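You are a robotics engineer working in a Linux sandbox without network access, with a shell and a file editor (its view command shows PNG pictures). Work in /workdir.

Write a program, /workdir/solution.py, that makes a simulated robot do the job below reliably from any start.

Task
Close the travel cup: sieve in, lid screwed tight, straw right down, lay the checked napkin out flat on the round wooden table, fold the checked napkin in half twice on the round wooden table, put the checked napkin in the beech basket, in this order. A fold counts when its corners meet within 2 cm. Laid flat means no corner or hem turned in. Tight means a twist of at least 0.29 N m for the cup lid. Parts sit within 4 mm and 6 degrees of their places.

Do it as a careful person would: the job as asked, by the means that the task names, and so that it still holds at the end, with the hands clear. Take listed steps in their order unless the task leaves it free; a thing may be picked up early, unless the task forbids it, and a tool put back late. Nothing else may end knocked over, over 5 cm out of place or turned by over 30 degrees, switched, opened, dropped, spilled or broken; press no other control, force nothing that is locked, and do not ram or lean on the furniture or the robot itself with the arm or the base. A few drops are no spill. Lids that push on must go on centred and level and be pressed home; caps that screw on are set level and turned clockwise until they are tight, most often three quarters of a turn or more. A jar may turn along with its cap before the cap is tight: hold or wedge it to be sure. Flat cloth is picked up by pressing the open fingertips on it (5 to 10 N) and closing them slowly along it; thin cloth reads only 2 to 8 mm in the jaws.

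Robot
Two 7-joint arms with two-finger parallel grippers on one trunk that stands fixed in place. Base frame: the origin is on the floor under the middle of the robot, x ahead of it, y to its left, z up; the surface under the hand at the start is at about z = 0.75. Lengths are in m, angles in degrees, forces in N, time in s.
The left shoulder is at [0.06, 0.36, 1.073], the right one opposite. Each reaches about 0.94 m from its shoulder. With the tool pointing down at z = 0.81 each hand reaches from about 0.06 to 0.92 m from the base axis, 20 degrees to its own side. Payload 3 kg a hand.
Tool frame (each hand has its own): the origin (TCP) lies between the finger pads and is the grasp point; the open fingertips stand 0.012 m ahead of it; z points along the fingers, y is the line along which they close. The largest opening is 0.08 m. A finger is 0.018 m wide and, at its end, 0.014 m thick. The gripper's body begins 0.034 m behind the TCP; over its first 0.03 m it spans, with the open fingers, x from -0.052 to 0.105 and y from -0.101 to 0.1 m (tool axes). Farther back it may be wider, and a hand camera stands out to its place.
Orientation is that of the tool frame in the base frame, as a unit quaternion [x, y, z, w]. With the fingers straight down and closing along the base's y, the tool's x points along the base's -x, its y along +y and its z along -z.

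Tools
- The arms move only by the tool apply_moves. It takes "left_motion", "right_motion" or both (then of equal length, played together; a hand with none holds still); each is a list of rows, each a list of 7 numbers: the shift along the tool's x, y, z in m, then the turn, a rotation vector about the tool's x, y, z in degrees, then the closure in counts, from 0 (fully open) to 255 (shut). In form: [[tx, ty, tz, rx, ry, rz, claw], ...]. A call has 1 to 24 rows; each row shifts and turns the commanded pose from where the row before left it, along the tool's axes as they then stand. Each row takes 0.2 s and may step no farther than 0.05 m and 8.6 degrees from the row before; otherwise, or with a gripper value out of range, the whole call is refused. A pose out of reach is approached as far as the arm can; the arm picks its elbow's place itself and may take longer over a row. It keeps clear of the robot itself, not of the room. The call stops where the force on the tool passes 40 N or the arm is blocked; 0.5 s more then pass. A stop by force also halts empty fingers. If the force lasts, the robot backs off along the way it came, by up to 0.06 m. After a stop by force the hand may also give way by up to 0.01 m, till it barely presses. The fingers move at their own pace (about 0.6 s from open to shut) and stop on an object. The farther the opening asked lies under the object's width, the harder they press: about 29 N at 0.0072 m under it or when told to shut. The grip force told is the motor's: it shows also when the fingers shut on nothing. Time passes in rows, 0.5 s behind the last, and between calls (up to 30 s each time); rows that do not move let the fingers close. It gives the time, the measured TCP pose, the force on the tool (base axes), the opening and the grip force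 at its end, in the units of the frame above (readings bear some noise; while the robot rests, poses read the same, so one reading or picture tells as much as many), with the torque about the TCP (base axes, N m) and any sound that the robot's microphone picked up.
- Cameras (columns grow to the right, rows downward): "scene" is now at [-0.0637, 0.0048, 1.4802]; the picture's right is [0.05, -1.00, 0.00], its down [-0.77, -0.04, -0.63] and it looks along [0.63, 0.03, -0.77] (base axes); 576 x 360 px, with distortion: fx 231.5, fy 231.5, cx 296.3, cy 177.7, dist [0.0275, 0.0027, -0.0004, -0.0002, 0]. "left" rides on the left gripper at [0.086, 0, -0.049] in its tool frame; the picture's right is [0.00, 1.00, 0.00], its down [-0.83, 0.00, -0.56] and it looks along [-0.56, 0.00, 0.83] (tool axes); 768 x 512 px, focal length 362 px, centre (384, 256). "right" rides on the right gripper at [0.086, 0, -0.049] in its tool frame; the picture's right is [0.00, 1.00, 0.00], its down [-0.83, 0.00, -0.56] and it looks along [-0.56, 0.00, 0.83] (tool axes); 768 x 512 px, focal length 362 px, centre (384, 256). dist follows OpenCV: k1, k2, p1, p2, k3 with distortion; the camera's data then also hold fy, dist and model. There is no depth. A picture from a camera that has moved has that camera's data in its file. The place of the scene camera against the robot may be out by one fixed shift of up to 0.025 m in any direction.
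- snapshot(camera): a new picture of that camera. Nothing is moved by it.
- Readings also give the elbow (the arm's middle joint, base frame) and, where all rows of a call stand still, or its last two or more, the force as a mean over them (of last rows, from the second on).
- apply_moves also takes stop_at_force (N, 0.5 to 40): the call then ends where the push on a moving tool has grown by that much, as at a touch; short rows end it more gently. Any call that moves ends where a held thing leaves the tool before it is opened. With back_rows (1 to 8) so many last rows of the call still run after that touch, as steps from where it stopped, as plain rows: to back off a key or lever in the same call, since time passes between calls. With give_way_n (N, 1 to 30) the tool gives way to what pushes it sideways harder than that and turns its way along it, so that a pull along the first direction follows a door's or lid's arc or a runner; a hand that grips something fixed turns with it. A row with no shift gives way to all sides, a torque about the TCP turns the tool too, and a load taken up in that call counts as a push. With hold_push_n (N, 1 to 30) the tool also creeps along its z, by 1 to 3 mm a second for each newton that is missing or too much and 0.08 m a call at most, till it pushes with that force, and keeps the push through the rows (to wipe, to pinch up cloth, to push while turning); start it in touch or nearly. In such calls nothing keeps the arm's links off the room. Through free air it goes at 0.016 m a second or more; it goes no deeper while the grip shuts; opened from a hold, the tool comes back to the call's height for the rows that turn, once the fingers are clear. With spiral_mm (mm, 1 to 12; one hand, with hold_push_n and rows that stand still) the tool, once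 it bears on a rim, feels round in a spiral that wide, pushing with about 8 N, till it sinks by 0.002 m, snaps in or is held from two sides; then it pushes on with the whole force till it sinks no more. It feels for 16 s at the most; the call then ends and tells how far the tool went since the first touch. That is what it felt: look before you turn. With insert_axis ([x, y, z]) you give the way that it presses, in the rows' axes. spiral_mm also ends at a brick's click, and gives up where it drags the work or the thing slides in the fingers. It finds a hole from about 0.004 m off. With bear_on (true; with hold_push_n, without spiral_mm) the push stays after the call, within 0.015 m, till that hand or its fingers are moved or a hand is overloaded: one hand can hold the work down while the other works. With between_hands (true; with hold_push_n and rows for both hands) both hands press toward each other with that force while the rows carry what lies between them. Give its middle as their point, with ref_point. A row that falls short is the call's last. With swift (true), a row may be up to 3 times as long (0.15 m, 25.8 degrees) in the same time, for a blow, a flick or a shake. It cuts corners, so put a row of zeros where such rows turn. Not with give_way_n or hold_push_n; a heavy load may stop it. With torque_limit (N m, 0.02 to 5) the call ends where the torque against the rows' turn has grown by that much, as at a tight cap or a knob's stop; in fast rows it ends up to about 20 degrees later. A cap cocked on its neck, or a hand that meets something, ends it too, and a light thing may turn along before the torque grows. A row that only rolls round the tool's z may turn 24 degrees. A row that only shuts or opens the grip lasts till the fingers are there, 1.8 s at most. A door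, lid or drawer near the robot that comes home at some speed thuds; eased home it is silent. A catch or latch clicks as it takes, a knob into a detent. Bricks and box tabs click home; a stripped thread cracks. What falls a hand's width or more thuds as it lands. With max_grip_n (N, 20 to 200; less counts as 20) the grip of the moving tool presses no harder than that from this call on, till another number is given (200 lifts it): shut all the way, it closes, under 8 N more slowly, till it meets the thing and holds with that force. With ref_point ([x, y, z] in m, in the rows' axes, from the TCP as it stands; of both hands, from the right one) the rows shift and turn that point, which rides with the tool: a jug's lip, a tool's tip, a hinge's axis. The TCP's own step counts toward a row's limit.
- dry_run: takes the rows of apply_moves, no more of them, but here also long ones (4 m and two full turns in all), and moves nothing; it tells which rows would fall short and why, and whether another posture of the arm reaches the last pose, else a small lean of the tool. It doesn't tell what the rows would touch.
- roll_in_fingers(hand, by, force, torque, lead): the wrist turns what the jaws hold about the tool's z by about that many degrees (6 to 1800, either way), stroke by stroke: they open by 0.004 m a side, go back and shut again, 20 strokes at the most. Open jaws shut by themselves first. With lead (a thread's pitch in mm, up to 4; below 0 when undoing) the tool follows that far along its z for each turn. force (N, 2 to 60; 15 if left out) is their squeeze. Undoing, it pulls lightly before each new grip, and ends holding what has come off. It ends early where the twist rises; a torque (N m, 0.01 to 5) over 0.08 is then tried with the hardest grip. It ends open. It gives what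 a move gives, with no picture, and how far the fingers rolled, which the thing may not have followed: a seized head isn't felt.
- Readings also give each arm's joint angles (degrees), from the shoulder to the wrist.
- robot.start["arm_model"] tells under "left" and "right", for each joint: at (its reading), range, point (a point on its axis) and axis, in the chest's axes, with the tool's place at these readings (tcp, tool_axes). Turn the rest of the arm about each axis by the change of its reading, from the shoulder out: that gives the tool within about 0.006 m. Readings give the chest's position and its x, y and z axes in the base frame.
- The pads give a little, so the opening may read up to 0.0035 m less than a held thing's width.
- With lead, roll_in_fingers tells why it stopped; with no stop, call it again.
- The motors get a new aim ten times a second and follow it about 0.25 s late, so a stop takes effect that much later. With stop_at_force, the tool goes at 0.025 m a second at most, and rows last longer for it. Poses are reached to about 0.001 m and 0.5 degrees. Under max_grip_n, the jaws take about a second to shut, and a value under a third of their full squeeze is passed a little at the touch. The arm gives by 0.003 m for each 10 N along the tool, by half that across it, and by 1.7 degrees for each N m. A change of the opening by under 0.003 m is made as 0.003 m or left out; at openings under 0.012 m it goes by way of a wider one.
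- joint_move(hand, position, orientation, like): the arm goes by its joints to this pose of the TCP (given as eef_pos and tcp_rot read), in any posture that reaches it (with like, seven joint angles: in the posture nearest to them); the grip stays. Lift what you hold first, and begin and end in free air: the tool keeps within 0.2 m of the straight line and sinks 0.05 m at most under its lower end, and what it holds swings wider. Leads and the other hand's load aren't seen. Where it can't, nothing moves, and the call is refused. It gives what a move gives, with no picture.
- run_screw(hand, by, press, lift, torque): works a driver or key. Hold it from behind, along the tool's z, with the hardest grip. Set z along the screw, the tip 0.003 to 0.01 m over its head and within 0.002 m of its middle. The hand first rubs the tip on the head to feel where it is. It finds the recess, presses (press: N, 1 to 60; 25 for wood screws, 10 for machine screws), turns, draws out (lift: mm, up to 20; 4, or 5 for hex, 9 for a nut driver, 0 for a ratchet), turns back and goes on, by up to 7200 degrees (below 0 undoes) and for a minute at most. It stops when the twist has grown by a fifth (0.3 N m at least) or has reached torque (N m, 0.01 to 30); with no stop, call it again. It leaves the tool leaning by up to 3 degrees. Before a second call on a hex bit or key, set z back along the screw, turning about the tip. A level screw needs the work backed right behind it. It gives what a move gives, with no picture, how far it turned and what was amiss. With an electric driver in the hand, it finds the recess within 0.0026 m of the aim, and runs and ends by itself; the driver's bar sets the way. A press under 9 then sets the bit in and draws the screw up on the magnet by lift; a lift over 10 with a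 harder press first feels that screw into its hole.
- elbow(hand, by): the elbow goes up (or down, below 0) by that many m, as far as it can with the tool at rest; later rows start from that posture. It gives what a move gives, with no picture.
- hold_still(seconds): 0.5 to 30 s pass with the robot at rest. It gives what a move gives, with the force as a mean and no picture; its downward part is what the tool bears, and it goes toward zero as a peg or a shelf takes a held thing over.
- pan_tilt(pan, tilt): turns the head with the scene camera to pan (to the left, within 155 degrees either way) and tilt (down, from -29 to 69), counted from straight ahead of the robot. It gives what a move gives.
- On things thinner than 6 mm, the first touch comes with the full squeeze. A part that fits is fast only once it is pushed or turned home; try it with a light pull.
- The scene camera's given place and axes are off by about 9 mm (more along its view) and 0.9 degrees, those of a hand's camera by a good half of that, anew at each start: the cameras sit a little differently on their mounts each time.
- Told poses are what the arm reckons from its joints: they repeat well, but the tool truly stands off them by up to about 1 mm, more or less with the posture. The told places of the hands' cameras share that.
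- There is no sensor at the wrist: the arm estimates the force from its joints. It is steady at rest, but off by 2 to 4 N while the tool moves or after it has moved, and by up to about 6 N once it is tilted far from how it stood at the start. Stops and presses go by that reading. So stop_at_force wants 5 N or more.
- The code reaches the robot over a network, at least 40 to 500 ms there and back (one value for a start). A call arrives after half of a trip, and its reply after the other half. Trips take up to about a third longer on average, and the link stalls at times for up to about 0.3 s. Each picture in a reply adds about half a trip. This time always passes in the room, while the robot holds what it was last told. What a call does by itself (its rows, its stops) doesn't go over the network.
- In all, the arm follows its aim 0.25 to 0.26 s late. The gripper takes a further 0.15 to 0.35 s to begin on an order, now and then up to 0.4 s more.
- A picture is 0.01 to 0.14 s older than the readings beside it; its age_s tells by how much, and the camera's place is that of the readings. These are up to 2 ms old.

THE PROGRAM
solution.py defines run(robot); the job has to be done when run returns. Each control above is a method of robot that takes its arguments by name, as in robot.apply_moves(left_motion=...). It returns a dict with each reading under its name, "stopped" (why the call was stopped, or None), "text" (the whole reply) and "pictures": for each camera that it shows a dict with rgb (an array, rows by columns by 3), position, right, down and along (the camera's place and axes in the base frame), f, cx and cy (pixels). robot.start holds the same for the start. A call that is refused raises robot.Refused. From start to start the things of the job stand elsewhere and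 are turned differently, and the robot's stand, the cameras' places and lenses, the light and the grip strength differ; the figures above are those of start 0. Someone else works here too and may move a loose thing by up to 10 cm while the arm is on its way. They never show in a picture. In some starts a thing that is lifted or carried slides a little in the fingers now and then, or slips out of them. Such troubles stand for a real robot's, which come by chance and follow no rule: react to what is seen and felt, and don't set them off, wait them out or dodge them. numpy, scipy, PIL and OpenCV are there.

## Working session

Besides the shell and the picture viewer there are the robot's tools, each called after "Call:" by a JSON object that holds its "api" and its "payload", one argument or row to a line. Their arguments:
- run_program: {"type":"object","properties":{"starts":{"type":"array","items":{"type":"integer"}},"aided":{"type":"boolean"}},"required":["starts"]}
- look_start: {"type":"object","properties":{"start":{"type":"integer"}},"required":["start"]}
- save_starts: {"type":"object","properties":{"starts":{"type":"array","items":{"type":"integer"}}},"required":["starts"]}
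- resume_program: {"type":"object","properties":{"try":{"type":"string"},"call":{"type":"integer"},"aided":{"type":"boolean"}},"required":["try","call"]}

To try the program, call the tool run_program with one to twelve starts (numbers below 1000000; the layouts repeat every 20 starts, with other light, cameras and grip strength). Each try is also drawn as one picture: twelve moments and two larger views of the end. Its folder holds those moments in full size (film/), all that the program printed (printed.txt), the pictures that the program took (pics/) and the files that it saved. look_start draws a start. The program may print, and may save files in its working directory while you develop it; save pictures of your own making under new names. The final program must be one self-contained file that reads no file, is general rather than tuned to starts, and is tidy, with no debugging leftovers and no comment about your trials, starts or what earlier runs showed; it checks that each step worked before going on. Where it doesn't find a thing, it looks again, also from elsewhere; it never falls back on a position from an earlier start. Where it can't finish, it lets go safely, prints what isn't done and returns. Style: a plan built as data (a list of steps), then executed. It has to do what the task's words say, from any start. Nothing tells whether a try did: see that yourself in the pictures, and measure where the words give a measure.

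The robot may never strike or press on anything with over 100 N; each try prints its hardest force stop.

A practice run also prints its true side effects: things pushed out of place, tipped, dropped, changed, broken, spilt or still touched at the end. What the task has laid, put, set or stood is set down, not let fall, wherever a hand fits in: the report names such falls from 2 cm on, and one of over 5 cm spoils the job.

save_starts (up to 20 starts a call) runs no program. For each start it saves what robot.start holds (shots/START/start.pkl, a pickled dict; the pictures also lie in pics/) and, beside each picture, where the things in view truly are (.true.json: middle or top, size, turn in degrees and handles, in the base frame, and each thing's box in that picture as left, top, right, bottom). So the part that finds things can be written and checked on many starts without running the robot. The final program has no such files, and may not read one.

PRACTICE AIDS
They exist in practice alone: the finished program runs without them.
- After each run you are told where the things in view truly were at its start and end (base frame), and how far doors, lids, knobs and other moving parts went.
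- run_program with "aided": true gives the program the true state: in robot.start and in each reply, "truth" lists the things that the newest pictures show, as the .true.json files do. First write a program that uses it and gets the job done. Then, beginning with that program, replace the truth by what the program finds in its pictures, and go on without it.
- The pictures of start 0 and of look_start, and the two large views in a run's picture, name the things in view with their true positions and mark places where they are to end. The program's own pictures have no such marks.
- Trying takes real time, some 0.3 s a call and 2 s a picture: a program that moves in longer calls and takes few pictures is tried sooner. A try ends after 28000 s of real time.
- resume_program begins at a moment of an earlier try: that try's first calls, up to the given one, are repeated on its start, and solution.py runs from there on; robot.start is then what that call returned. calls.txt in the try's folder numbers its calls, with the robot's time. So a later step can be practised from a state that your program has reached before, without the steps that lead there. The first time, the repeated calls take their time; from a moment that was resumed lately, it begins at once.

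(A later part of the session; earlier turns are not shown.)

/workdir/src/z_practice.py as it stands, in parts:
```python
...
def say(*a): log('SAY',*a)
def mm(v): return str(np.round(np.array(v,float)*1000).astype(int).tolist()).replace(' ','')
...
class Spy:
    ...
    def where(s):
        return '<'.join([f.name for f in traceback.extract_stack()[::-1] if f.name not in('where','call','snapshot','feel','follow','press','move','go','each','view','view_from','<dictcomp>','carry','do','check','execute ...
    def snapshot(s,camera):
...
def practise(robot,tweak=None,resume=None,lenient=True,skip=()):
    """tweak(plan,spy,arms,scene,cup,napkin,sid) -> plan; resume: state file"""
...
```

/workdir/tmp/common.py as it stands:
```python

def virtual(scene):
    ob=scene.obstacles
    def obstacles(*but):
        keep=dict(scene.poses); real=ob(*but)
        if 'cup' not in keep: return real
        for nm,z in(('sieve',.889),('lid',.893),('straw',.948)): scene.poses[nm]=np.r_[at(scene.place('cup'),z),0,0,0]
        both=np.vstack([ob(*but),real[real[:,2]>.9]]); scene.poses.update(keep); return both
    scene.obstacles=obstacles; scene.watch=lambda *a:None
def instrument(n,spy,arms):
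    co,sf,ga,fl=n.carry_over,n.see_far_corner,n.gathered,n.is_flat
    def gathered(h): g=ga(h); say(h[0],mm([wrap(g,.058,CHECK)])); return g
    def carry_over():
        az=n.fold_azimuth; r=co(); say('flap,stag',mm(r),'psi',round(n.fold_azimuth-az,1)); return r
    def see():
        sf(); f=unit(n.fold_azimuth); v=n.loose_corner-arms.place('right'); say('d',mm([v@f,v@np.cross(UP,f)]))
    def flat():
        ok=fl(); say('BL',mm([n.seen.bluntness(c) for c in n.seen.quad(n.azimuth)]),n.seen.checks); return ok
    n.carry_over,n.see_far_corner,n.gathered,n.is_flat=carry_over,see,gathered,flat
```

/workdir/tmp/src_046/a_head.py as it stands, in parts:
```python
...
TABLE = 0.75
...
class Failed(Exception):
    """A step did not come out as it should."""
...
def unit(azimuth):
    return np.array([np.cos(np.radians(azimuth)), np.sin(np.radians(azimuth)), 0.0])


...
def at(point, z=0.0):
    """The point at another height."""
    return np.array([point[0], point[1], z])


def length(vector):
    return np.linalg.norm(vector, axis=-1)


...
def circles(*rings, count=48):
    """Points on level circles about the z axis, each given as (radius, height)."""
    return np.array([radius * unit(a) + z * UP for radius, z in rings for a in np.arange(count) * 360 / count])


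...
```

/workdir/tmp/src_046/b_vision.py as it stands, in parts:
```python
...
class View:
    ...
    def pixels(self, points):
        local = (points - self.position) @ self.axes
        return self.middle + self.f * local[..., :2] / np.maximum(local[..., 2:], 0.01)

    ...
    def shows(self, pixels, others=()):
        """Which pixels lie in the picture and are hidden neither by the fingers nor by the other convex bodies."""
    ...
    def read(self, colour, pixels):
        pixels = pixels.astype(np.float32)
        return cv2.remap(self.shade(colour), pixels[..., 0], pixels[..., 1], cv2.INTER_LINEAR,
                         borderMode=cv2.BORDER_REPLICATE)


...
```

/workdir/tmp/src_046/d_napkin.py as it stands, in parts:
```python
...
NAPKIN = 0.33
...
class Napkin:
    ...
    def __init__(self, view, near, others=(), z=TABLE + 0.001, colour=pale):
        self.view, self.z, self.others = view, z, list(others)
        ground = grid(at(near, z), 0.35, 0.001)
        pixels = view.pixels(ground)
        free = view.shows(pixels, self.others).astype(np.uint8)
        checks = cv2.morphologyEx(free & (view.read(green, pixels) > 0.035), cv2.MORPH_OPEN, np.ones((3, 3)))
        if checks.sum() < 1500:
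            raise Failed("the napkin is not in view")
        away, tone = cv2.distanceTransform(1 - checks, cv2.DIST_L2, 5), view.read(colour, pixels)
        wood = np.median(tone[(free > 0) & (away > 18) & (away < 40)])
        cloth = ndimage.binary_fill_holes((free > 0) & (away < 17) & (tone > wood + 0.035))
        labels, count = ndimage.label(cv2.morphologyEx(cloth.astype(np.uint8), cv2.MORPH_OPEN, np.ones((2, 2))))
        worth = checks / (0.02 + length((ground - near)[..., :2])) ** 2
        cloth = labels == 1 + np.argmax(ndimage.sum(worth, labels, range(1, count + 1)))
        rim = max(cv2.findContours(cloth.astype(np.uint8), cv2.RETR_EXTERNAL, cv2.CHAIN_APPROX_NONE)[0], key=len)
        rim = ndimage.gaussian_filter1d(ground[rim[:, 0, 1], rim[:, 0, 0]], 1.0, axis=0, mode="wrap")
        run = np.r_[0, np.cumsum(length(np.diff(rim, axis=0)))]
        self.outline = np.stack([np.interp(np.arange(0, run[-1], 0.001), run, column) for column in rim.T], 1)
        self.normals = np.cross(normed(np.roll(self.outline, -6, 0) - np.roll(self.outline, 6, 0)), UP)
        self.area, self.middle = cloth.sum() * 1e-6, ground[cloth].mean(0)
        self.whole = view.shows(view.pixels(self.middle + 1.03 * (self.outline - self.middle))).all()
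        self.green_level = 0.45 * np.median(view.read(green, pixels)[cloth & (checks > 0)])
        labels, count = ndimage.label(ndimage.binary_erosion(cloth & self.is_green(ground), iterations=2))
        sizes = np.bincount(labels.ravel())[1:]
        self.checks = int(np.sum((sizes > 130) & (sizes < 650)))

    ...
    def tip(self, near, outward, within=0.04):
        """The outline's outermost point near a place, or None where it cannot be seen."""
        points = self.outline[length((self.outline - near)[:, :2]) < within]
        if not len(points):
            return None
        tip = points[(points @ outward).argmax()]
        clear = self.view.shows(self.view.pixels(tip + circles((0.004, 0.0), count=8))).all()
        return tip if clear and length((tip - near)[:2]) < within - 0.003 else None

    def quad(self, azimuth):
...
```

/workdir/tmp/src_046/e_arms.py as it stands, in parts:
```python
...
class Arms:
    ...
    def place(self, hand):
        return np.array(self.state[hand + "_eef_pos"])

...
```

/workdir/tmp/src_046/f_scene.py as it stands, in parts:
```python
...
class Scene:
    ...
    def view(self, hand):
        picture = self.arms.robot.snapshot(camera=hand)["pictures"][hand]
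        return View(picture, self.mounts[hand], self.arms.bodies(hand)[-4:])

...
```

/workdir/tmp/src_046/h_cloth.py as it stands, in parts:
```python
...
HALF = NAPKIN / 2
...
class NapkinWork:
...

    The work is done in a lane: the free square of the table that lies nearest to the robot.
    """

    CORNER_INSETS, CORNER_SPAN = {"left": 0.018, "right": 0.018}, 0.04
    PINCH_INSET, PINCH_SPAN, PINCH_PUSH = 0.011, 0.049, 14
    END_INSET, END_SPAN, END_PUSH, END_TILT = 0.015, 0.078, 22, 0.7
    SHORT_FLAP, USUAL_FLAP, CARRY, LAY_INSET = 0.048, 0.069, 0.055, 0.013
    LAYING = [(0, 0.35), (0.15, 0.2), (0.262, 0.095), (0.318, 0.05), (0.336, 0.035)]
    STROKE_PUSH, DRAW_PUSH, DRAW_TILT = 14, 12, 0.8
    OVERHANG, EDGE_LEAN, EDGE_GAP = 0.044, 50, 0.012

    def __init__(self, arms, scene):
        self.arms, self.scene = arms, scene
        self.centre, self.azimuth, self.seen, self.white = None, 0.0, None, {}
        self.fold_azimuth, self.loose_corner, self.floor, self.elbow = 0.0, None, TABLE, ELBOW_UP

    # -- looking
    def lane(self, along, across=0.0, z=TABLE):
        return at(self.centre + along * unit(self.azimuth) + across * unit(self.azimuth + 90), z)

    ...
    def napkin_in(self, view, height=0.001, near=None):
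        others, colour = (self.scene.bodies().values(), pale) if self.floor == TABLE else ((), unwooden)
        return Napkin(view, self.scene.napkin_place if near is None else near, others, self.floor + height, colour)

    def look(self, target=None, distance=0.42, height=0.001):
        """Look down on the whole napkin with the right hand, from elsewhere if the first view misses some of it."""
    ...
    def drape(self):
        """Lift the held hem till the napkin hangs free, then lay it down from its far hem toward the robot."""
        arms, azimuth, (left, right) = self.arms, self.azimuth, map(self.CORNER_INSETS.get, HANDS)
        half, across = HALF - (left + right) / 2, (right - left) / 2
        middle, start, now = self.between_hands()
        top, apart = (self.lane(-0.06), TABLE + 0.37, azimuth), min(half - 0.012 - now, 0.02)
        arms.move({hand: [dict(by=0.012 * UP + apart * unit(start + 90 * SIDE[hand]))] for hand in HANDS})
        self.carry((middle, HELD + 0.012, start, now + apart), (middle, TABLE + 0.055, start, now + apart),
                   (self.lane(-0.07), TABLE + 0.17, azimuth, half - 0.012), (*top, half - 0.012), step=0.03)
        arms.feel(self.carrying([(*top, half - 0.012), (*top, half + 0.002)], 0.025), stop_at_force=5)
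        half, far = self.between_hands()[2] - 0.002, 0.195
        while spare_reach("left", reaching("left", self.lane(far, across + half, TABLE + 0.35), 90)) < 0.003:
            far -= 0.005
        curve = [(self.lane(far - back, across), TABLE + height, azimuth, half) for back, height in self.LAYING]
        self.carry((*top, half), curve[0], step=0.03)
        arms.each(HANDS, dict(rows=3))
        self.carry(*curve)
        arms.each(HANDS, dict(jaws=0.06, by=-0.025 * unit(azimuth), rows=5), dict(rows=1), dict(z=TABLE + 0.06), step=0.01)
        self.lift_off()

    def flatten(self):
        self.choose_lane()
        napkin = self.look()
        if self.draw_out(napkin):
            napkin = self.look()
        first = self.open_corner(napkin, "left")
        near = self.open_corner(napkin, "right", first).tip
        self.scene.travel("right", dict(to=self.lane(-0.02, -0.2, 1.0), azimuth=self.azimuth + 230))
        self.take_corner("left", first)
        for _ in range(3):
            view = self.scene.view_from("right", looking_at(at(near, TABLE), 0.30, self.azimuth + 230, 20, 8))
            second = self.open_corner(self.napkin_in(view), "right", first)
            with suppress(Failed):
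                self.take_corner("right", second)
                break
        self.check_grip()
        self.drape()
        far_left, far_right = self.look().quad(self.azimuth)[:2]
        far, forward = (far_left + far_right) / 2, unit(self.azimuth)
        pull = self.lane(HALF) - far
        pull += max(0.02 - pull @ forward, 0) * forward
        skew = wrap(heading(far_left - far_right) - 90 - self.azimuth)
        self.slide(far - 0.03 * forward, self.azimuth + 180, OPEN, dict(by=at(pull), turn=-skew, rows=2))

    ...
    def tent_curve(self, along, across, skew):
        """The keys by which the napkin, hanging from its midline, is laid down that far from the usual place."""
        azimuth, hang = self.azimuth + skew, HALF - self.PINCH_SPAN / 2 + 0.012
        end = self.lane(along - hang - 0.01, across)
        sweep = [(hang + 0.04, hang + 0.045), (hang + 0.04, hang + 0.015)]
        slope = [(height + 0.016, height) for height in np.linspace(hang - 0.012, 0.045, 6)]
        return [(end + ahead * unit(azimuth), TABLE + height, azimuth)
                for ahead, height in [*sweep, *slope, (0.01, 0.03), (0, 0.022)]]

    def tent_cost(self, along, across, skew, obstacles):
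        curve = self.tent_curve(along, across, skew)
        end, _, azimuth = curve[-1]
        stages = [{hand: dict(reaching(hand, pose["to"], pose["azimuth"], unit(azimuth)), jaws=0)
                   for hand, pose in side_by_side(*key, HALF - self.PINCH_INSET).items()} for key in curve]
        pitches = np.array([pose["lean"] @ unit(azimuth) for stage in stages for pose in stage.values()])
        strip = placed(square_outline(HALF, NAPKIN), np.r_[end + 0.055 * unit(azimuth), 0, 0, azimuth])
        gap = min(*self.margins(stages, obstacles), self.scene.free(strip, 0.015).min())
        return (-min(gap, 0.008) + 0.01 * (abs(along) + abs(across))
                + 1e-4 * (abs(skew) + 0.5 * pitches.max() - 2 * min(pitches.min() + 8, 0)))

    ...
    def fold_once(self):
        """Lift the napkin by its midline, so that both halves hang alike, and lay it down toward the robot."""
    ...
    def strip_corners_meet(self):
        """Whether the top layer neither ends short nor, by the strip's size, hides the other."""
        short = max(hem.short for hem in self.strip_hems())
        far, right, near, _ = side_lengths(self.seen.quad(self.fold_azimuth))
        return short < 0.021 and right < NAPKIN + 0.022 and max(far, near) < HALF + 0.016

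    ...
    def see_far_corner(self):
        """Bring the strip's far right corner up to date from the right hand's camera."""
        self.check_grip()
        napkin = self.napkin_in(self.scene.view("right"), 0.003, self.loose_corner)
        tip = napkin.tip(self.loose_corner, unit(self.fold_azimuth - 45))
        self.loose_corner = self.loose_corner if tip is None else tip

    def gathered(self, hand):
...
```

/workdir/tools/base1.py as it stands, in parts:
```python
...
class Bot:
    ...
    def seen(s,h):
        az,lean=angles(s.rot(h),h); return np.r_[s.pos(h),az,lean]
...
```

View /workdir/tmp/m.png

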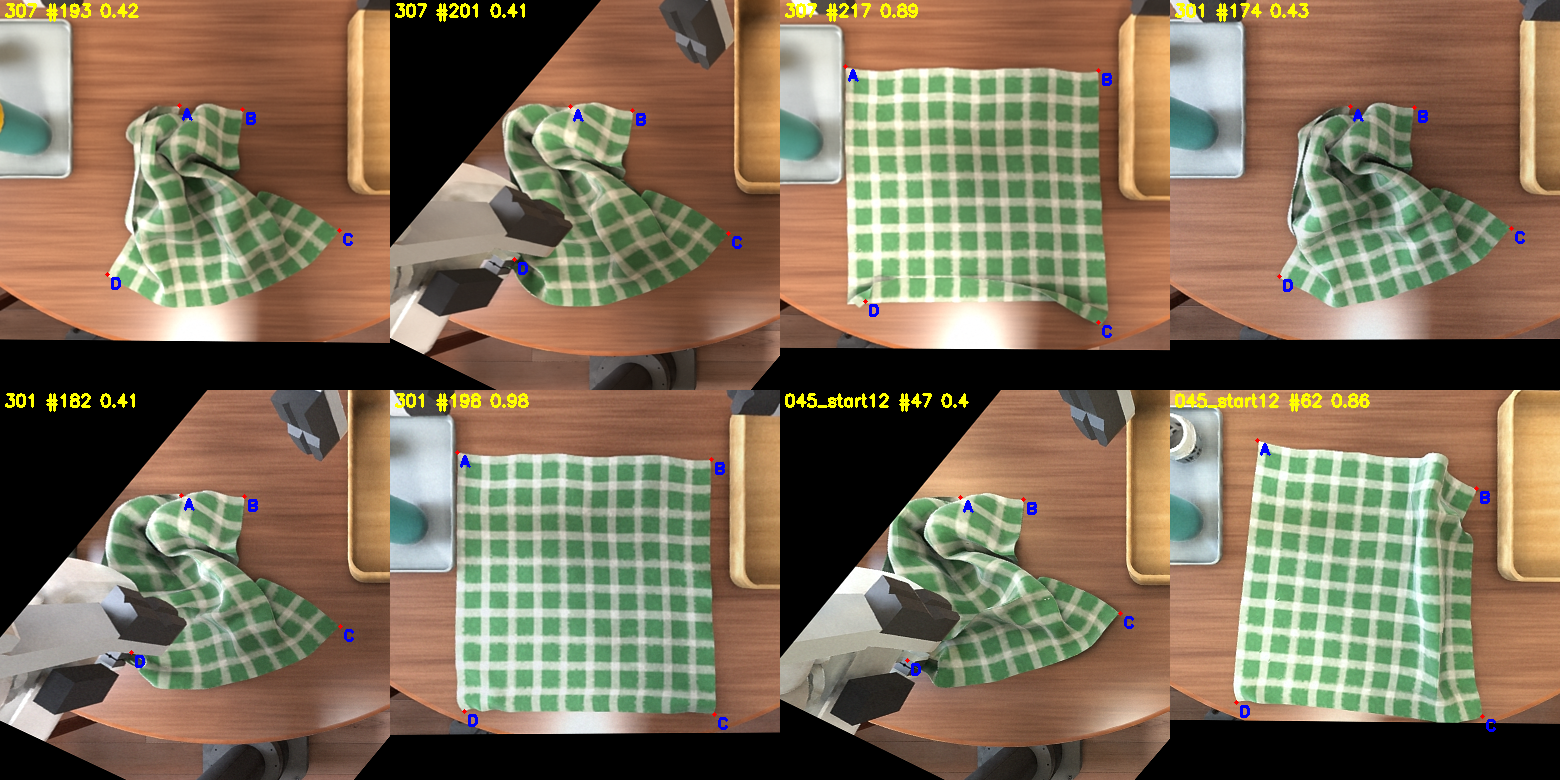

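```bash
cd /workdir && python3 - <<'E'
p='src/d_napkin.py'; s=open(p).read()
s=s.replace("if checks.sum() < 1500:","if checks.sum() < 500:")
open(p,'w').write(s)
p='src/h_cloth.py'; s=open(p).read()
s=s.replace('''        napkin = self.napkin_in(self.scene.view("right"), 0.003, self.loose_corner)
        tip = napkin.tip(self.loose_corner, unit(self.fold_azimuth - 45))
        self.loose_corner = self.loose_corner if tip is None else tip
''','''        with suppress(Failed):
            napkin = self.napkin_in(self.scene.view("right"), 0.003, self.loose_corner)
            self.loose_corner = napkin.tip(self.loose_corner, unit(self.fold_azimuth - 45))
''')
s=s.replace("return short < 0.021 and right < NAPKIN + 0.022 and","return short < 0.021 and abs(right - NAPKIN) < 0.022 and")
s=s.replace("LAYING = [(0, 0.35), (0.15, 0.2), (0.262, 0.095), (0.318, 0.05), (0.336, 0.035)]","LAYING = [(0, 0.35), (0, 0.325), (0.125, 0.2), (0.237, 0.095), (0.293, 0.05), (0.311, 0.035)]")
s=s.replace("- 0.002, 0.195","- 0.002, 0.175")
open(p,'w').write(s)
p='src/d_napkin.py'; s=open(p).read()
s=s.replace('''        """The outline's outermost point near a place, or None where it cannot be seen."""
        points = self.outline[length((self.outline - near)[:, :2]) < within]
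        if not len(points):
            return None
        tip = points[(points @ outward).argmax()]
        clear = self.view.shows(self.view.pixels(tip + circles((0.004, 0.0), count=8))).all()
        return tip if clear and length((tip - near)[:2]) < within - 0.003 else None
''','''        """The outline's outermost point near a place."""
        offsets = length((self.outline - near)[:, :2])
        index = np.where(offsets < within, self.outline @ outward, -np.inf).argmax()
        around = self.view.pixels(self.outline[index] + circles((0.004, 0.0), count=8))
        if offsets[index] > within - 0.003 or not self.view.shows(around).all():
            raise Failed("the napkin's corner is not to be seen")
        return self.outline[index]
''')
open(p,'w').write(s)
E
grep -n '\.tip(' src/*.py
cat tmp/common.py - > tmp/x48.py <<'E'
def tweak(plan,spy,arms,scene,cup,n,sid):
    carry=n.carry
    def slow(*keys,**k):
        if len(keys)<6: return carry(*keys,**k)
        for i,(a,b) in enumerate(zip(keys,keys[1:])):
            if i<5:
                spy.snapshot('scene'); spy.snapshot('left'); l,r=arms.place('left')-spy.O,arms.place('right')-spy.O
                say(i,'z',mm([l[2]-TABLE]),'A',mm(spy.T[0]-at(l,TABLE)),'D',mm(spy.T[3]-at(l,TABLE)),'B',mm(spy.T[1]-at(r,TABLE)),'C',mm(spy.T[2]-at(r,TABLE)))
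            carry(a,b,**k)
    n.carry=slow
    def once(): n.look(); n.fold_once()
    return [s._replace(do=once) for s in plan if 'once' in s.name]
SKIP=()
def run(robot): practise(robot,tweak,resume='/workdir/runs/047_start310/state_once_199.pkl',lenient=True,skip=SKIP)
E
tools/build.sh tmp/x48.py
```

```text
src/h_cloth.py:481:            self.loose_corner = napkin.tip(self.loose_corner, unit(self.fold_azimuth - 45))
2086 solution.py
```

Call:
{"api": "resume_program", "payload": {
  "try": "047_start310",
  "call": 199,
  "aided": true
}}

```text
start 310: the program ran to its end; ended at 411 s after 38 calls; force stops 0; side effects: none; picture: runs/048_start310/film.png
truly, at the start (base frame, m): travel cup middle [0.511, -0.041, 0.814], turned -90.0 degrees; pip sieve middle [0.608, -0.043, 0.773], turned -90.0 degrees; drinking straw middle [0.611, 0.044, 0.849], turned -90.0 degrees; cup lid middle [0.511, 0.046, 0.774], turned -90.0 degrees; checked napkin middle [0.448, -0.279, 0.767], its own corners [[0.55, -0.22, 0.752], [0.542, -0.31, 0.751], [0.463, -0.434, 0.751], [0.357, -0.239, 0.752]], 32% lying open; round wooden table top [0.733, -0.281, 0.75], turned -90.0 degrees; beech basket inside top [0.551, -0.556, 0.755], turned -90.0 degrees; cup tray middle [0.556, -0.001, 0.772], turned -90.0 degrees
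truly, at the end (base frame, m): travel cup middle [0.51, -0.04, 0.814], turned -91.0 degrees; drinking straw middle [0.51, -0.039, 0.853], turned -90.0 degrees; cup lid middle [0.51, -0.04, 0.883], turned -5.0 degrees; checked napkin middle [0.359, -0.273, 0.752], its own corners [[0.435, -0.105, 0.751], [0.434, -0.437, 0.751], [0.432, -0.444, 0.751], [0.377, -0.133, 0.751]], 50% lying open; round wooden table top [0.733, -0.281, 0.75], turned -90.0 degrees; beech basket inside top [0.551, -0.556, 0.755], turned -90.0 degrees; cup tray middle [0.556, -0.001, 0.772], turned -90.0 degrees; beech basket middle [0.551, -0.556, 0.77], turned -90.0 degrees
```

```bash
cd /workdir; grep SAY runs/048*/log.txt
```

```text
SAY 10
SAY undone 0 t 347
SAY 0 z [197] A [11,15,32] D [-13,6,36] B [7,-7,34] C [7,-18,36]
SAY 1 z [167] A [9,13,1] D [-14,5,5] B [4,-7,4] C [3,-19,6]
SAY 2 z [140] A [44,17,1] D [19,6,2] B [39,-4,1] C [37,-11,1]
SAY 3 z [121] A [63,18,1] D [12,4,3] B [60,-1,1] C [56,-10,1]
SAY 4 z [102] A [82,19,1] D [30,7,2] B [79,0,1] C [77,-8,1]
SAY F1 [[-58,-28],[-2,-7]]
SAY undone 0 t 411
```

```bash
cd /workdir && python3 - <<'E'
p='src/h_cloth.py'; s=open(p).read()
old=s[s.index("        azimuth, hang = self.azimuth + skew, HALF"):s.index("    def tent_cost")]
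new='''        azimuth, end = self.azimuth + skew, self.lane(along - HALF + 0.0025, across)
        return [(end + ahead * unit(azimuth), TABLE + height, azimuth) for ahead, height in self.TENT]

'''
s=s.replace(old,new)
s=s.replace('''    STROKE_PUSH, DRAW_PUSH''','''    TENT = [(0.1925, 0.198), (0.1925, 0.168), (0.142, 0.154), (0.122, 0.14), (0.09, 0.108), (0.058, 0.076),
            (0.027, 0.045), (0.009, 0.03), (0, 0.022)]
    STROKE_PUSH, DRAW_PUSH''')
open(p,'w').write(s)
E
sed -i 's/if i<5:/if i<8:/' tmp/x48.py; tools/build.sh tmp/x48.py
```

```text
2084 solution.py
```

Call:
{"api": "resume_program", "payload": {
  "try": "047_start310",
  "call": 199,
  "aided": true
}}

```text
start 310: the program ran to its end; ended at 407 s after 43 calls; force stops 0; side effects: none; picture: runs/049_start310/film.png
truly, at the start (base frame, m): travel cup middle [0.511, -0.041, 0.814], turned -90.0 degrees; pip sieve middle [0.608, -0.043, 0.773], turned -90.0 degrees; drinking straw middle [0.611, 0.044, 0.849], turned -90.0 degrees; cup lid middle [0.511, 0.046, 0.774], turned -90.0 degrees; checked napkin middle [0.448, -0.279, 0.767], its own corners [[0.55, -0.22, 0.752], [0.542, -0.31, 0.751], [0.463, -0.434, 0.751], [0.357, -0.239, 0.752]], 32% lying open; round wooden table top [0.733, -0.281, 0.75], turned -90.0 degrees; beech basket inside top [0.551, -0.556, 0.755], turned -90.0 degrees; cup tray middle [0.556, -0.001, 0.772], turned -90.0 degrees
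truly, at the end (base frame, m): travel cup middle [0.51, -0.04, 0.814], turned -91.0 degrees; drinking straw middle [0.51, -0.039, 0.853], turned -90.0 degrees; cup lid middle [0.51, -0.04, 0.883], turned -5.0 degrees; checked napkin middle [0.375, -0.266, 0.752], its own corners [[0.444, -0.09, 0.751], [0.463, -0.422, 0.751], [0.46, -0.432, 0.751], [0.438, -0.097, 0.751]], 51% lying open; round wooden table top [0.733, -0.281, 0.75], turned -90.0 degrees; beech basket inside top [0.551, -0.556, 0.755], turned -90.0 degrees; cup tray middle [0.556, -0.001, 0.772], turned -90.0 degrees; beech basket middle [0.551, -0.556, 0.77], turned -90.0 degrees
```

```bash
cd /workdir; grep SAY runs/049*/log.txt
```

```text
SAY 10
SAY undone 0 t 347
SAY 0 z [197] A [14,15,33] D [-14,5,36] B [8,-7,34] C [9,-17,37]
SAY 1 z [168] A [15,16,13] D [-15,6,7] B [3,-6,4] C [4,-18,6]
SAY 2 z [153] A [49,15,2] D [34,9,1] B [40,-6,1] C [32,-16,1]
SAY 3 z [139] A [68,16,2] D [55,10,1] B [58,-6,1] C [52,-16,2]
SAY 4 z [108] A [95,18,1] D [87,12,1] B [90,-2,1] C [83,-13,1]
SAY 5 z [76] A [125,20,1] D [117,14,1] B [120,-1,1] C [113,-12,1]
SAY 6 z [45] A [144,22,1] D [133,19,1] B [142,1,1] C [135,-10,1]
SAY 7 z [30] A [147,24,1] D [137,19,1] B [145,-1,1] C [137,-13,1]
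SAY F1 [[-6,-7],[-3,-10]]
SAY undone 0 t 407
```

```bash
cd /workdir && grep -n 'def open_corner' -A 70 src/h_cloth.py
```

```text
229:    def open_corner(self, napkin, hand, partner=None):
230-        """The open corner that suits a hand best; with a partner, one to the right of it that shares a hem with it."""
231-        corners = [corner for corner in napkin.corners() if corner.doubt < 0.48]
232-        if partner is not None:
233-            corners = [corner for corner in corners if (corner.white_hems - partner.white_hems) % 2
234-                       and (partner.tip - corner.tip) @ unit(self.azimuth + 90) > 0.2]
235-        if not corners:
236-            raise Failed("no corner of the napkin lies open")
237-        best = self.lane(-HALF, SIDE[hand] * HALF)
238-        return min(corners, key=lambda corner: length(corner.tip - best) + corner.doubt / 3)
239-
240-    def draw_out(self, napkin):
241-        """Draw a corner out of the heap, to where the left hand can take it."""
242-        corner, toward = self.open_corner(napkin, "left"), unit(self.azimuth + 105)
243-        spot = corner.tip + 0.028 * unit(corner.inward)
244-        least = 0.11 if napkin.area < 0.6 * NAPKIN ** 2 else 0.0
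245-        way = next((way for way in np.arange(least, 0.3, 0.005) if spare_reach(
246-            "left", dict(to=spot + way * toward + 0.01 * UP, azimuth=60, lean=LEVEL)) > 0.012), least)
247-        if way:
248-            self.slide(spot, corner.inward - 90, 0.012, dict(by=way * toward))
249-        return bool(way)
250-
251-    def take_corner(self, hand, corner, inset):
252-        inward = corner.inward + 45 * SIDE[hand]
253-        self.scoop({hand: corner.tip + inset * unit(inward - 90 * SIDE[hand])}, unit(inward), self.CORNER_SPAN)
254-
255-    def drape(self, left_inset, right_inset):
256-        """Lift the held hem till the napkin hangs free, then lay it down from its far hem toward the robot."""
257-        arms, azimuth = self.arms, self.azimuth
258-        half, across = HALF - (left_inset + right_inset) / 2, (right_inset - left_inset) / 2
259-        middle, start, now = self.between_hands()
260-        top, apart = (self.lane(-0.06), TABLE + 0.37, azimuth), min(half - 0.012 - now, 0.02)
261-        arms.move({hand: [dict(by=0.012 * UP + apart * unit(start + 90 * SIDE[hand]))] for hand in HANDS})
262-        self.carry((middle, HELD + 0.012, start, now + apart), (middle, TABLE + 0.055, start, now + apart),
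263-                   (self.lane(-0.07), TABLE + 0.17, azimuth, half - 0.012), (*top, half - 0.012), step=0.03)
264-        arms.feel(self.carrying([(*top, half - 0.012), (*top, half + 0.002)], 0.025), stop_at_force=5)
265-        half, far = self.between_hands()[2] - 0.002, 0.175
266-        while spare_reach("left", reaching("left", self.lane(far, across + half, TABLE + 0.35), 90)) < 0.003:
267-            far -= 0.005
268-        curve = [(self.lane(far - back, across), TABLE + height, azimuth, half) for back, height in self.LAYING]
269-        self.carry((*top, half), curve[0], step=0.03)
270-        arms.each(HANDS, dict(rows=3))
271-        self.carry(*curve)
272-        arms.each(HANDS, dict(jaws=0.06, by=-0.025 * unit(azimuth), rows=5), dict(rows=1), dict(z=TABLE + 0.06), step=0.01)
273-        self.lift_off()
274-
275-    def flatten(self):
276-        self.choose_lane()
277-        napkin = self.look()
278-        inset = self.DEEP_INSET if napkin.area > 0.85 * NAPKIN ** 2 else self.CORNER_INSET
279-        if self.draw_out(napkin):
280-            napkin = self.look()
281-        first = self.open_corner(napkin, "left")
282-        near = self.open_corner(napkin, "right", first).tip
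283-        self.scene.travel("right", dict(to=self.lane(-0.02, -0.2, 1.0), azimuth=self.azimuth + 230))
284-        self.take_corner("left", first, inset)
285-        for _ in range(3):
286-            view = self.scene.view_from("right", looking_at(at(near, TABLE), 0.30, self.azimuth + 230, 20, 8))
287-            second = self.open_corner(self.napkin_in(view), "right", first)
288-            with suppress(Failed):
289-                self.take_corner("right", second, self.CORNER_INSET)
290-                break
291-        self.check_grip()
292-        self.drape(inset, self.CORNER_INSET)
293-        far_left, far_right = self.look().quad(self.azimuth)[:2]
294-        far, forward = (far_left + far_right) / 2, unit(self.azimuth)
295-        pull = self.lane(HALF) - far
296-        pull += max(0.02 - pull @ forward, 0) * forward
297-        skew = wrap(heading(far_left - far_right) - 90 - self.azimuth)
298-        self.slide(far - 0.03 * forward, self.azimuth + 180, OPEN, dict(by=at(pull), turn=-skew, rows=2))
299-
```

```bash
cd /workdir && cat src/a_head.py src/e_arms.py src/f_scene.py
```

```text
"""Close the travel cup, then flatten, fold and stow the checked napkin.

Lengths are in metres, angles in degrees, forces in newtons, places in the base frame.
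"""
import itertools
import re
from collections import Counter, namedtuple
from contextlib import suppress
from functools import partial

import cv2
import numpy as np
from scipy import ndimage
from scipy.optimize import differential_evolution, least_squares
from scipy.sparse import coo_matrix
from scipy.sparse.csgraph import connected_components
from scipy.spatial.transform import Rotation

TABLE = 0.75
UP = np.array([0.0, 0.0, 1.0])
HANDS = ("left", "right")
SIDE = {"left": 1, "right": -1}


class Failed(Exception):
    """A step did not come out as it should."""


# ---------------------------------------------------------------- geometry

def unit(azimuth):
    return np.array([np.cos(np.radians(azimuth)), np.sin(np.radians(azimuth)), 0.0])


def heading(vector):
    return np.degrees(np.arctan2(vector[1], vector[0]))


def wrap(angle, middle=0.0, period=360.0):
    return (angle - middle + period / 2) % period - period / 2 + middle


def at(point, z=0.0):
    """The point at another height."""
    return np.array([point[0], point[1], z])


def length(vector):
    return np.linalg.norm(vector, axis=-1)


def normed(vector):
    return vector / np.maximum(length(vector), 1e-12)[..., None]


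def box_distance(beyond):
    """The signed distance from a box, given how far a point lies beyond its faces along each axis."""
    return length(np.maximum(beyond, 0)) + np.minimum(beyond.max(-1), 0)


def circles(*rings, count=48):
    """Points on level circles about the z axis, each given as (radius, height)."""
    return np.array([radius * unit(a) + z * UP for radius, z in rings for a in np.arange(count) * 360 / count])


def rectangle(long, wide, rounding):
    """Points on the corners of a level, rounded rectangle."""
    arc = circles((rounding, 0.0), count=16)
    shifts = [(x * (long / 2 - rounding), y * (wide / 2 - rounding), 0) for x in (-1, 1) for y in (-1, 1)]
    return np.vstack([arc + shift for shift in shifts])


def placed(points, pose):
    """The points of a body at a pose: a shift and a rotation vector in degrees."""
    return Rotation.from_rotvec(pose[3:], degrees=True).apply(points) + pose[:3]


def hull(points, flat, count):
    """Evenly spread points and outward normals of the convex outline of `flat`, the 2-d image of `points`."""
    order = cv2.convexHull(flat.astype(np.float32), returnPoints=False)[:, 0]
    order = np.r_[order, order[0]]
    sides = np.diff(flat[order], axis=0)
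    run = np.r_[0, np.cumsum(length(sides))]
    marks = (np.arange(count) + 0.5) / count * run[-1]
    normals = normed(sides[np.searchsorted(run, marks) - 1] @ [[0, -1], [1, 0]])
    return np.stack([np.interp(marks, run, column) for column in points[order].T], 1), normals


# ---------------------------------------------------------------- the arms
#
# A waypoint is a dict. "to" and "z" give the grasp point and "by" shifts it; "azimuth" is the direction in which
# the hand's camera stands out and "turn" changes it; "lean" is the level vector, in degrees, toward which the
# fingers lean from straight down; "jaws" is the opening; "rows" is the least number of rows to take.

SHOULDER = {"left": np.array([0.06, 0.36, 1.073]), "right": np.array([0.06, -0.36, 1.073])}
MID_AZIMUTH = {"left": 100.0, "right": 240.0}
CAMERA_PLACE, CAMERA_TILT = np.array([0.086, 0.0, -0.049]), 34.2
OPEN, LEVEL = 0.08, np.zeros(3)
LEANS = sorted(range(-35, 66), key=abs)
PARK = {"left": dict(to=(0.42, 0.30, 1.08), azimuth=110, lean=LEVEL, jaws=OPEN),
        "right": dict(to=(0.50, -0.55, 1.08), azimuth=200, lean=LEVEL, jaws=OPEN)}
# Joint angles of the right arm: its elbow up as usual, out of the left arm's way, and inward for work at the table's edge.
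ELBOW_UP, ELBOW_OUT = [0, 0, 0, 135, 0, 55, -90], [-85, 40, 55, 145, -80, 40, -41]
ELBOW_IN = [5, 20, -50, 148, 90, 65, -72]


def tool_axes(azimuth, lean):
    upright = np.stack([unit(azimuth), unit(azimuth - 90), -UP], 1)
    return cv2.Rodrigues(np.radians([lean[1], -lean[0], 0.0]))[0] @ upright


def hand_boxes(jaws):
    """The hand as boxes in the tool's axes, each with its least and greatest x, y and z; the last four are fingers."""
    y = jaws / 2
    return np.array([[-.031, .031, -.102, .102, -.11, -.034], [-.053, 0, -.019, .019, -.085, -.043],
                     [.068, .106, -.016, .016, -.075, -.034], [0, .08, -.008, .008, -.10, -.05],
                     [-.046, .046, -.02, .02, -.3, -.1], [-.036, .036, -.036, .036, -.3, -.1],
                     [-.02, .02, -.046, .046, -.3, -.1],
                     [-.01, .01, y, y + .015, -.01, .012], [-.012, .012, y, y + .026, -.034, -.008],
                     [-.01, .01, -y - .015, -y, -.01, .012], [-.012, .012, -y - .026, -y, -.034, -.008]])


def clearance(points, pose):
    """How near the hand at a full waypoint comes to any of the points, up to 3 cm; below zero inside it."""
    local = (points - pose["to"]) @ tool_axes(pose["azimuth"], pose["lean"])
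    local = local[((local > (-0.085, -0.135, -0.33)) & (local < (0.14, 0.135, 0.045))).all(1), None]
    boxes = hand_boxes(pose.get("jaws", OPEN))
    return box_distance(np.maximum(boxes[:, 0::2] - local, local - boxes[:, 1::2])).min(initial=0.03)


def spare_reach(hand, pose):
    """How far the wrist at a full waypoint stays from the far and the near end of the arm's reach."""
    fingers = tool_axes(pose["azimuth"], pose["lean"])[:, 2]
    wrist = pose["to"] - 0.207 * fingers - SHOULDER[hand]
    along = wrist @ fingers
    stretch = np.hypot(along, np.sqrt(max(wrist @ wrist - along ** 2, 0)) - 0.088)
    return min(0.719 - stretch, stretch - 0.215)


def reaching(hand, place, azimuth, toward=None, spare=0.008, lean=LEVEL):
    """The waypoint at a place with the least further lean, along `toward`, that leaves the arm reach to spare."""
    toward = normed(at(place - SHOULDER[hand])) if toward is None else toward
    best = (-np.inf, None)
    for angle in LEANS:
        pose = dict(to=place, azimuth=azimuth, lean=lean + angle * toward)
        best = max(best, (spare_reach(hand, pose), pose), key=lambda pair: pair[0])
        if best[0] >= spare:
            break
    return best[1]


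def within_reach(hand, pose):
    """The waypoint, shifted level toward or away from the shoulder if the arm would not get there."""
    outward = normed(at(pose["to"] - SHOULDER[hand]))
    poses = [dict(pose, to=pose["to"] + 0.01 * shift * outward) for shift in sorted(range(-30, 20), key=abs)]
    return next((shifted for shifted in poses if spare_reach(hand, shifted) > 0.02), pose)


def looking_at(target, distance, azimuth, lean=0.0, above=12.0):
    """The waypoint from which the hand's camera sees the target that many degrees above its picture's middle."""
    angle = np.radians(CAMERA_TILT - above)
    sight = CAMERA_PLACE + distance * np.array([-np.sin(angle), 0, np.cos(angle)])
    lean = lean * unit(azimuth)
    return dict(to=target - tool_axes(azimuth, lean) @ sight, azimuth=azimuth, lean=lean)


class Arms:
    """Leads the hands through waypoints and keeps track of what they were last told."""

    def __init__(self, robot):
        self.robot, self.state = robot, robot.start
        self.aim = {hand: self.measured(hand) for hand in HANDS}

    def place(self, hand):
        return np.array(self.state[hand + "_eef_pos"])

    def axes(self, hand):
        return Rotation.from_quat(self.state[hand + "_tcp_rot"]).as_matrix()

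    def width(self, hand):
        return self.state[hand + "_width"]

    def measured(self, hand):
        """The hand's state as a vector: place, azimuth, lean and opening."""
        camera, _, fingers = self.axes(hand).T
        lean = normed(fingers[:2]) * np.degrees(np.arctan2(length(fingers[:2]), -fingers[2]))
        azimuth = heading(Rotation.from_rotvec([-lean[1], lean[0], 0], degrees=True).apply(camera))
        return np.r_[self.place(hand), wrap(azimuth, MID_AZIMUTH[hand]), lean, self.width(hand)]

    def bodies(self, hand):
        """The corners of the hand's boxes, where they now are."""
        corners = [list(itertools.product(*box.reshape(3, 2))) for box in hand_boxes(self.width(hand))]
        return self.place(hand) + np.array(corners) @ self.axes(hand).T

    @staticmethod
    def waypoint(aim):
        return dict(to=aim[:3], azimuth=aim[3], lean=at(aim[4:6]), jaws=aim[6])

    @staticmethod
    def advanced(hand, before, way):
        """The aim at a waypoint; the hand leans further where the arm would not get there otherwise."""
        aim = before.copy()
        to = way.get("to", ())
        aim[:len(to)] = to
        aim[2] = way.get("z", aim[2])
        aim[:3] += way.get("by", 0)
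        aim[3] = wrap(way.get("azimuth", aim[3]), MID_AZIMUTH[hand]) + way.get("turn", 0)
        aim[4:6] = way.get("lean", aim[4:6])[:2]
        aim[6] = way.get("jaws", aim[6])
        if length((aim - before)[:3]) > 0.005:
            aim[4:6] = reaching(hand, aim[:3], aim[3], spare=0.001, lean=at(aim[4:6]))["lean"][:2]
        return aim

    def paths(self, ways, step=0.04, turn=8):
        """The aims, row by row, that take the hands through their waypoints together."""
        paths = {hand: [self.aim[hand]] for hand in ways}
        for stage in itertools.zip_longest(*ways.values(), fillvalue={}):
            goals = [self.advanced(hand, paths[hand][-1], way) for hand, way in zip(ways, stage)]
            changes = np.array([goal - paths[hand][-1] for hand, goal in zip(ways, goals)])
            rows = max(max(way.get("rows", 1) for way in stage), length(changes[:, :3]).max() / step,
                       (np.abs(changes[:, 3]) + length(changes[:, 4:6])).max() / turn)
            for hand, goal in zip(ways, goals):
                paths[hand] += list(np.linspace(paths[hand][-1], goal, int(np.ceil(rows - 1e-6)) + 1)[1:])
        return paths

    @staticmethod
    def row(before, after):
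        axes = tool_axes(before[3], before[4:6])
        turn = Rotation.from_matrix(axes.T @ tool_axes(after[3], after[4:6])).as_rotvec(degrees=True)
        return np.r_[axes.T @ (after - before)[:3], turn].tolist() + [round(255 * (1 - np.clip(after[6] / OPEN, 0, 1)))]

    def aim_after(self, hand, path, push):
        """What the hand is told once a call along this path has ended."""
        now, stop, aim = self.measured(hand), self.state["stopped"], path[-1].copy()
        if stop:
            row = re.search(r"row (\d+)", stop)
            last = min(int(row.group(1)), len(path) - 1) if row else len(path) - 1
            aim, step = path[last].copy(), path[last] - path[last - 1]
            if "row's line" in stop and step[:3].any():
                aim[:6] += step[:6] * ((now - aim)[:3] @ step[:3]) / (step[:3] @ step[:3])
            else:
                aim[:6] = now[:6]
        elif push:
            fingers = tool_axes(aim[3], aim[4:6])[:, 2]
            aim[:3] += fingers * ((now - aim)[:3] @ fingers + 0.0003 * push)
        elif length(self.state[hand + "_force"]) < 8:
            for part, tolerance in ((slice(0, 3), 0.0016), (slice(3, 6), 1.0)):
                if np.abs(now - aim)[part].max() > tolerance:
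                    aim[part] = now[part]
        return aim

    def feel(self, ways, step=0.04, turn=8, **options):
        """Move the hands, each through its list of waypoints; returns why they were stopped, or None."""
        return self.follow(self.paths(ways, step, turn), **options)

    def follow(self, paths, **options):
        for first in range(0, max(map(len, paths.values())) - 1, 24):
            parts = {hand: path[first:first + 25] for hand, path in paths.items()}
            motions = {hand + "_motion": list(map(self.row, part, part[1:])) for hand, part in parts.items()}
            self.state = self.robot.apply_moves(**motions, **options)
            for hand, part in parts.items():
                self.aim[hand] = self.aim_after(hand, part, options.get("hold_push_n"))
            if self.state["stopped"]:
                return self.state["stopped"]
        return None

    def remainder(self, paths, pressing):
        """What is left of the paths after a stop; hands that are pressing go on at the height they have come to."""
        weights = np.array([1, 1, not pressing, 0.002, 0.002, 0.002, 1])
        gaps = sum(length((np.array(path) - self.aim[hand]) * weights) for hand, path in paths.items())
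        done = np.nonzero(gaps < gaps.min() + 1e-5)[0][-1]
        rises = {hand: (self.aim[hand] - path[done]) * (weights == 0) for hand, path in paths.items()}
        return {hand: [self.aim[hand]] + [aim + rises[hand] for aim in path[done + 1:]] for hand, path in paths.items()}

    def press(self, ways, push, step=0.04, turn=8):
        """As `feel`, bearing down with that force all the way, and going on from wherever a jolt ends the move."""
        paths = self.paths(ways, step, turn)
        for _ in range(10):
            if not self.follow(paths, hold_push_n=push):
                return
            paths = self.remainder(paths, True)
        raise Failed("the fingers keep catching on the cloth")

    def move(self, ways, step=0.04, turn=8, **options):
        """As `feel`, for moves that have to arrive. Cloth that settles between narrow jaws does not end them."""
        paths, narrow = self.paths(ways, step, turn), max(map(self.width, ways)) < 0.03
        stop = self.follow(paths, **options)
        if stop and narrow and "left the tool" in stop:
            stop = self.follow(self.remainder(paths, False), **options)
        if stop:
            raise Failed("a move was stopped: " + stop.split(";")[0])
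        for hand, path in paths.items():
            if length(self.place(hand) - path[-1][:3]) > 0.012:
                raise Failed(f"the {hand} hand fell short of its place")

    def swing(self, hand, like, waypoint=None):
        """Bring an arm into the posture nearest to these joint angles, with its hand at or just over a waypoint."""
        goal = self.advanced(hand, self.aim[hand], waypoint or {})
        orientation = Rotation.from_matrix(tool_axes(goal[3], goal[4:6])).as_quat().tolist()
        for rise in (0, 0.02, 0.04, 0.06):
            with suppress(self.robot.Refused):
                position = (goal[:3] + rise * UP).tolist()
                self.state = self.robot.joint_move(hand=hand, position=position, orientation=orientation, like=like)
                self.aim[hand][:6] = self.measured(hand)[:6]
                return
        raise Failed(f"the {hand} arm finds no way into its posture")

    def go(self, hand, *way, **options):
        self.move({hand: way}, **options)

    def each(self, hands, *way, **options):
        """Move several hands through the same waypoints."""
        self.move({hand: way for hand in hands}, **options)


# ---------------------------------------------------------------- the scene

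class Scene:
    """What the robot knows of the things on the table, and how it gets about between them and looks at them."""

    def __init__(self, arms):
        self.arms = arms
        self.mounts = {hand: np.zeros(6) for hand in HANDS}
        self.poses = {}
        self.in_cup = ["cup"]
        self.napkin_place = None

    def place(self, name):
        return self.poses[name][:3].copy()

    def view(self, hand):
        picture = self.arms.robot.snapshot(camera=hand)["pictures"][hand]
        return View(picture, self.mounts[hand], self.arms.bodies(hand)[-4:])

    def view_from(self, hand, waypoint):
        self.travel(hand, within_reach(hand, waypoint), dict(rows=2))
        return self.view(hand)

    def bodies(self):
        """The rigid things as convex bodies."""
        solids = {"cup": circles((0.031, 0.02), (0.028, -CUP_HEIGHT), count=18),
                  "sieve": circles((0.027, 0.0), (0.027, -SIEVE_HEIGHT), count=18),
                  "lid": circles((0.008, LID_HEIGHT - LID_SKIRT), (0.031, 0.0), (0.031, -LID_SKIRT), count=18),
                  "straw": circles((0.004, 0.0), (0.004, -STRAW_LENGTH), count=4),
                  "block": circles((0.018, 0.0), (0.018, -0.04), count=8),
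                  "tray": SHAPES["tray"].points * [1.01, 1.01, 1],
                  "basket": SHAPES["basket"].points * [1.015, 1.015, 1]}
        return {name: placed(solid, self.poses[name]) for name, solid in solids.items() if name in self.poses}

    def obstacles(self, *but):
        """Points spread over the rigid things, leaving out those named."""
        points = [np.array([[0.0, 0.0, -1.0]])]
        for name, body in self.bodies().items():
            if name in TURNS and name not in but:
                rim = body[body[:, 2] > body[:, 2].max() - 0.001]
                points.append(hull(rim, rim[:, :2], 80)[0])
            elif name not in but:
                ring = len(body) // (3 if name == "lid" else 2)
                levels = int(np.ptp(body[:, 2]) / 0.012) + 2
                top, bottom = body[-2 * ring:-ring], body[-ring:]
                points += [body, *np.linspace(top, bottom, levels), *np.linspace(top, top.mean(0), 3)]
        return np.vstack(points)

    def outside(self, name, points):
        """How far the points lie outside the rim of the tray or the basket, seen from above; below zero inside it."""
        pose, half = self.poses[name], SHAPES[name].points[:, :2].max(0)
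        beyond = np.abs((points - pose[:3]) @ np.stack([unit(pose[5]), unit(pose[5] + 90)], 1)) - half + 0.01
        return box_distance(beyond) - 0.01

    def free(self, points, overhang=0.0):
        """How far the points of the table's top lie from the tray, the basket and the table's edge."""
        edge = TABLE_RADIUS - 0.012 + overhang - length((points - self.place("table"))[..., :2])
        return np.min([edge, self.outside("tray", points), self.outside("basket", points)], 0)

    def travel(self, hand, waypoint, *then, **options):
        """Take an empty hand to a waypoint: up as far as the things in the way ask, across, and down."""
        arms = self.arms
        other = arms.bodies(HANDS[hand == "left"]).reshape(-1, 3)
        points, start = np.vstack([self.obstacles(), other]), arms.aim[hand]
        goal = arms.waypoint(arms.advanced(hand, start, waypoint))
        for height in (0.84, 0.90, 0.98, 1.05):
            way = [dict(z=max(start[2], height)), dict(goal, z=max(goal["to"][2], height))]
            across = [aim for aim in arms.paths({hand: way}, 0.02, 5)[hand] if aim[2] > min(way[0]["z"], way[1]["z"]) - 1e-6]
            if min(clearance(points, arms.waypoint(aim)) for aim in across) > 0.02:
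                break
        arms.go(hand, *way, goal, *then, **options)

    def first_glance(self):
        """Rough places of the cup and the napkin from the head's camera."""
        for attempt, pan in enumerate((None, 0, -30, 30)):
            if attempt:
                self.arms.move({hand: [dict(PARK[hand], to=(0.4, 0.5 * SIDE[hand], 1.15))] for hand in HANDS})
                self.arms.state = self.arms.robot.pan_tilt(pan=pan, tilt=50)
            view = View(self.arms.robot.snapshot(camera="scene")["pictures"]["scene"])
            cup, napkin = blob(view, teal, 0.06, TABLE + 0.06), blob(view, green, 0.05, TABLE + 0.015)
            if cup is not None and napkin is not None:
                return cup, napkin
        raise Failed("the cup or the napkin is not to be seen")

    def calibrated_views(self, hand, sights):
        """Look from all these places and learn from the pictures how the hand's camera sits."""
        self.mounts[hand] = np.zeros(6)
        views = [self.view_from(hand, dict(sight, jaws=OPEN)) for sight in sights]
        pads = self.arms.place(hand) + PAD_PLACES @ self.arms.axes(hand).T
        self.mounts[hand], features = calibrate(views[::-1], pads)
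        if features < 100:
            raise Failed(f"the {hand} camera finds too little to go by")
        return [View(view.picture, self.mounts[hand], view.fingers) for view in views]

    def survey(self):
        cup, napkin = self.first_glance()
        cup, napkin, between = at(cup, TABLE + 0.05), at(napkin, TABLE), at(0.7 * cup + 0.3 * napkin, TABLE + 0.04)
        self.napkin_place, self.poses = napkin, {}
        self.travel("left", PARK["left"])
        views = self.calibrated_views("right", [
            looking_at(between, 0.32, 120), looking_at(cup, 0.31, 190, -15), looking_at(between, 0.36, 200, 20),
            looking_at(cup + 0.1 * UP, 0.30, 215), looking_at(cup, 0.32, 270), looking_at(between, 0.33, 345, -10),
            looking_at(napkin, 0.36, 300), looking_at(napkin + (0.05, -0.08, 0), 0.42, 180, 24)])
        self.travel("right", PARK["right"])
        self.calibrated_views("left", [
            looking_at(cup, 0.33, 170, 0), looking_at(cup, 0.31, 125, -25), looking_at(cup, 0.32, 90, -10),
            looking_at(cup, 0.38, 55, -15), looking_at(cup + (0, 0.06, 0), 0.33, 10, -5)])
        self.travel("left", PARK["left"])
        for name in STANDING:
            found = find(views, name, *((napkin, 0.5) if name in ("basket", "table") else (cup, 0.2)))
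            if found.support.max() >= 0.55:
                self.note(name, found.pose)

    def is_known(self):
        return all(name in self.poses for name in STANDING)

    def note(self, name, pose):
        """Record where a thing is, and with it whatever it holds or is held by."""
        self.poses[name] = pose
        if name in self.in_cup:
            for part in self.in_cup:
                self.poses[part][:2] = pose[:2]
        elif name == "straw":
            self.poses["block"] = np.r_[at(pose, TRAY_FLOOR + 0.04), 0, 0, 0]

    def refind(self, views, name, reach=0.12, needed=0.55):
        """Bring a thing's pose up to date; returns whether the views show it."""
        found = find(views, name, self.place(name), reach, self.place(name)[2])
        if found.support.min() >= needed:
            self.note(name, found.pose)
        return found.support.min() >= needed

    def watch(self, view, name):
        """Look for a thing anew if the view shows its place and it no longer stands there."""
        pose, shape = self.poses[name], SHAPES[name]
        if view.shows(view.pixels(placed(shape.points, pose))).mean() > 0.6:
            if fit([view], shape, pose, [0.001, 0.001, 0, 0, 0, 0.3], (3, 2)).support[0] < 0.4:
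                self.refind([view], name, needed=0.8)
```

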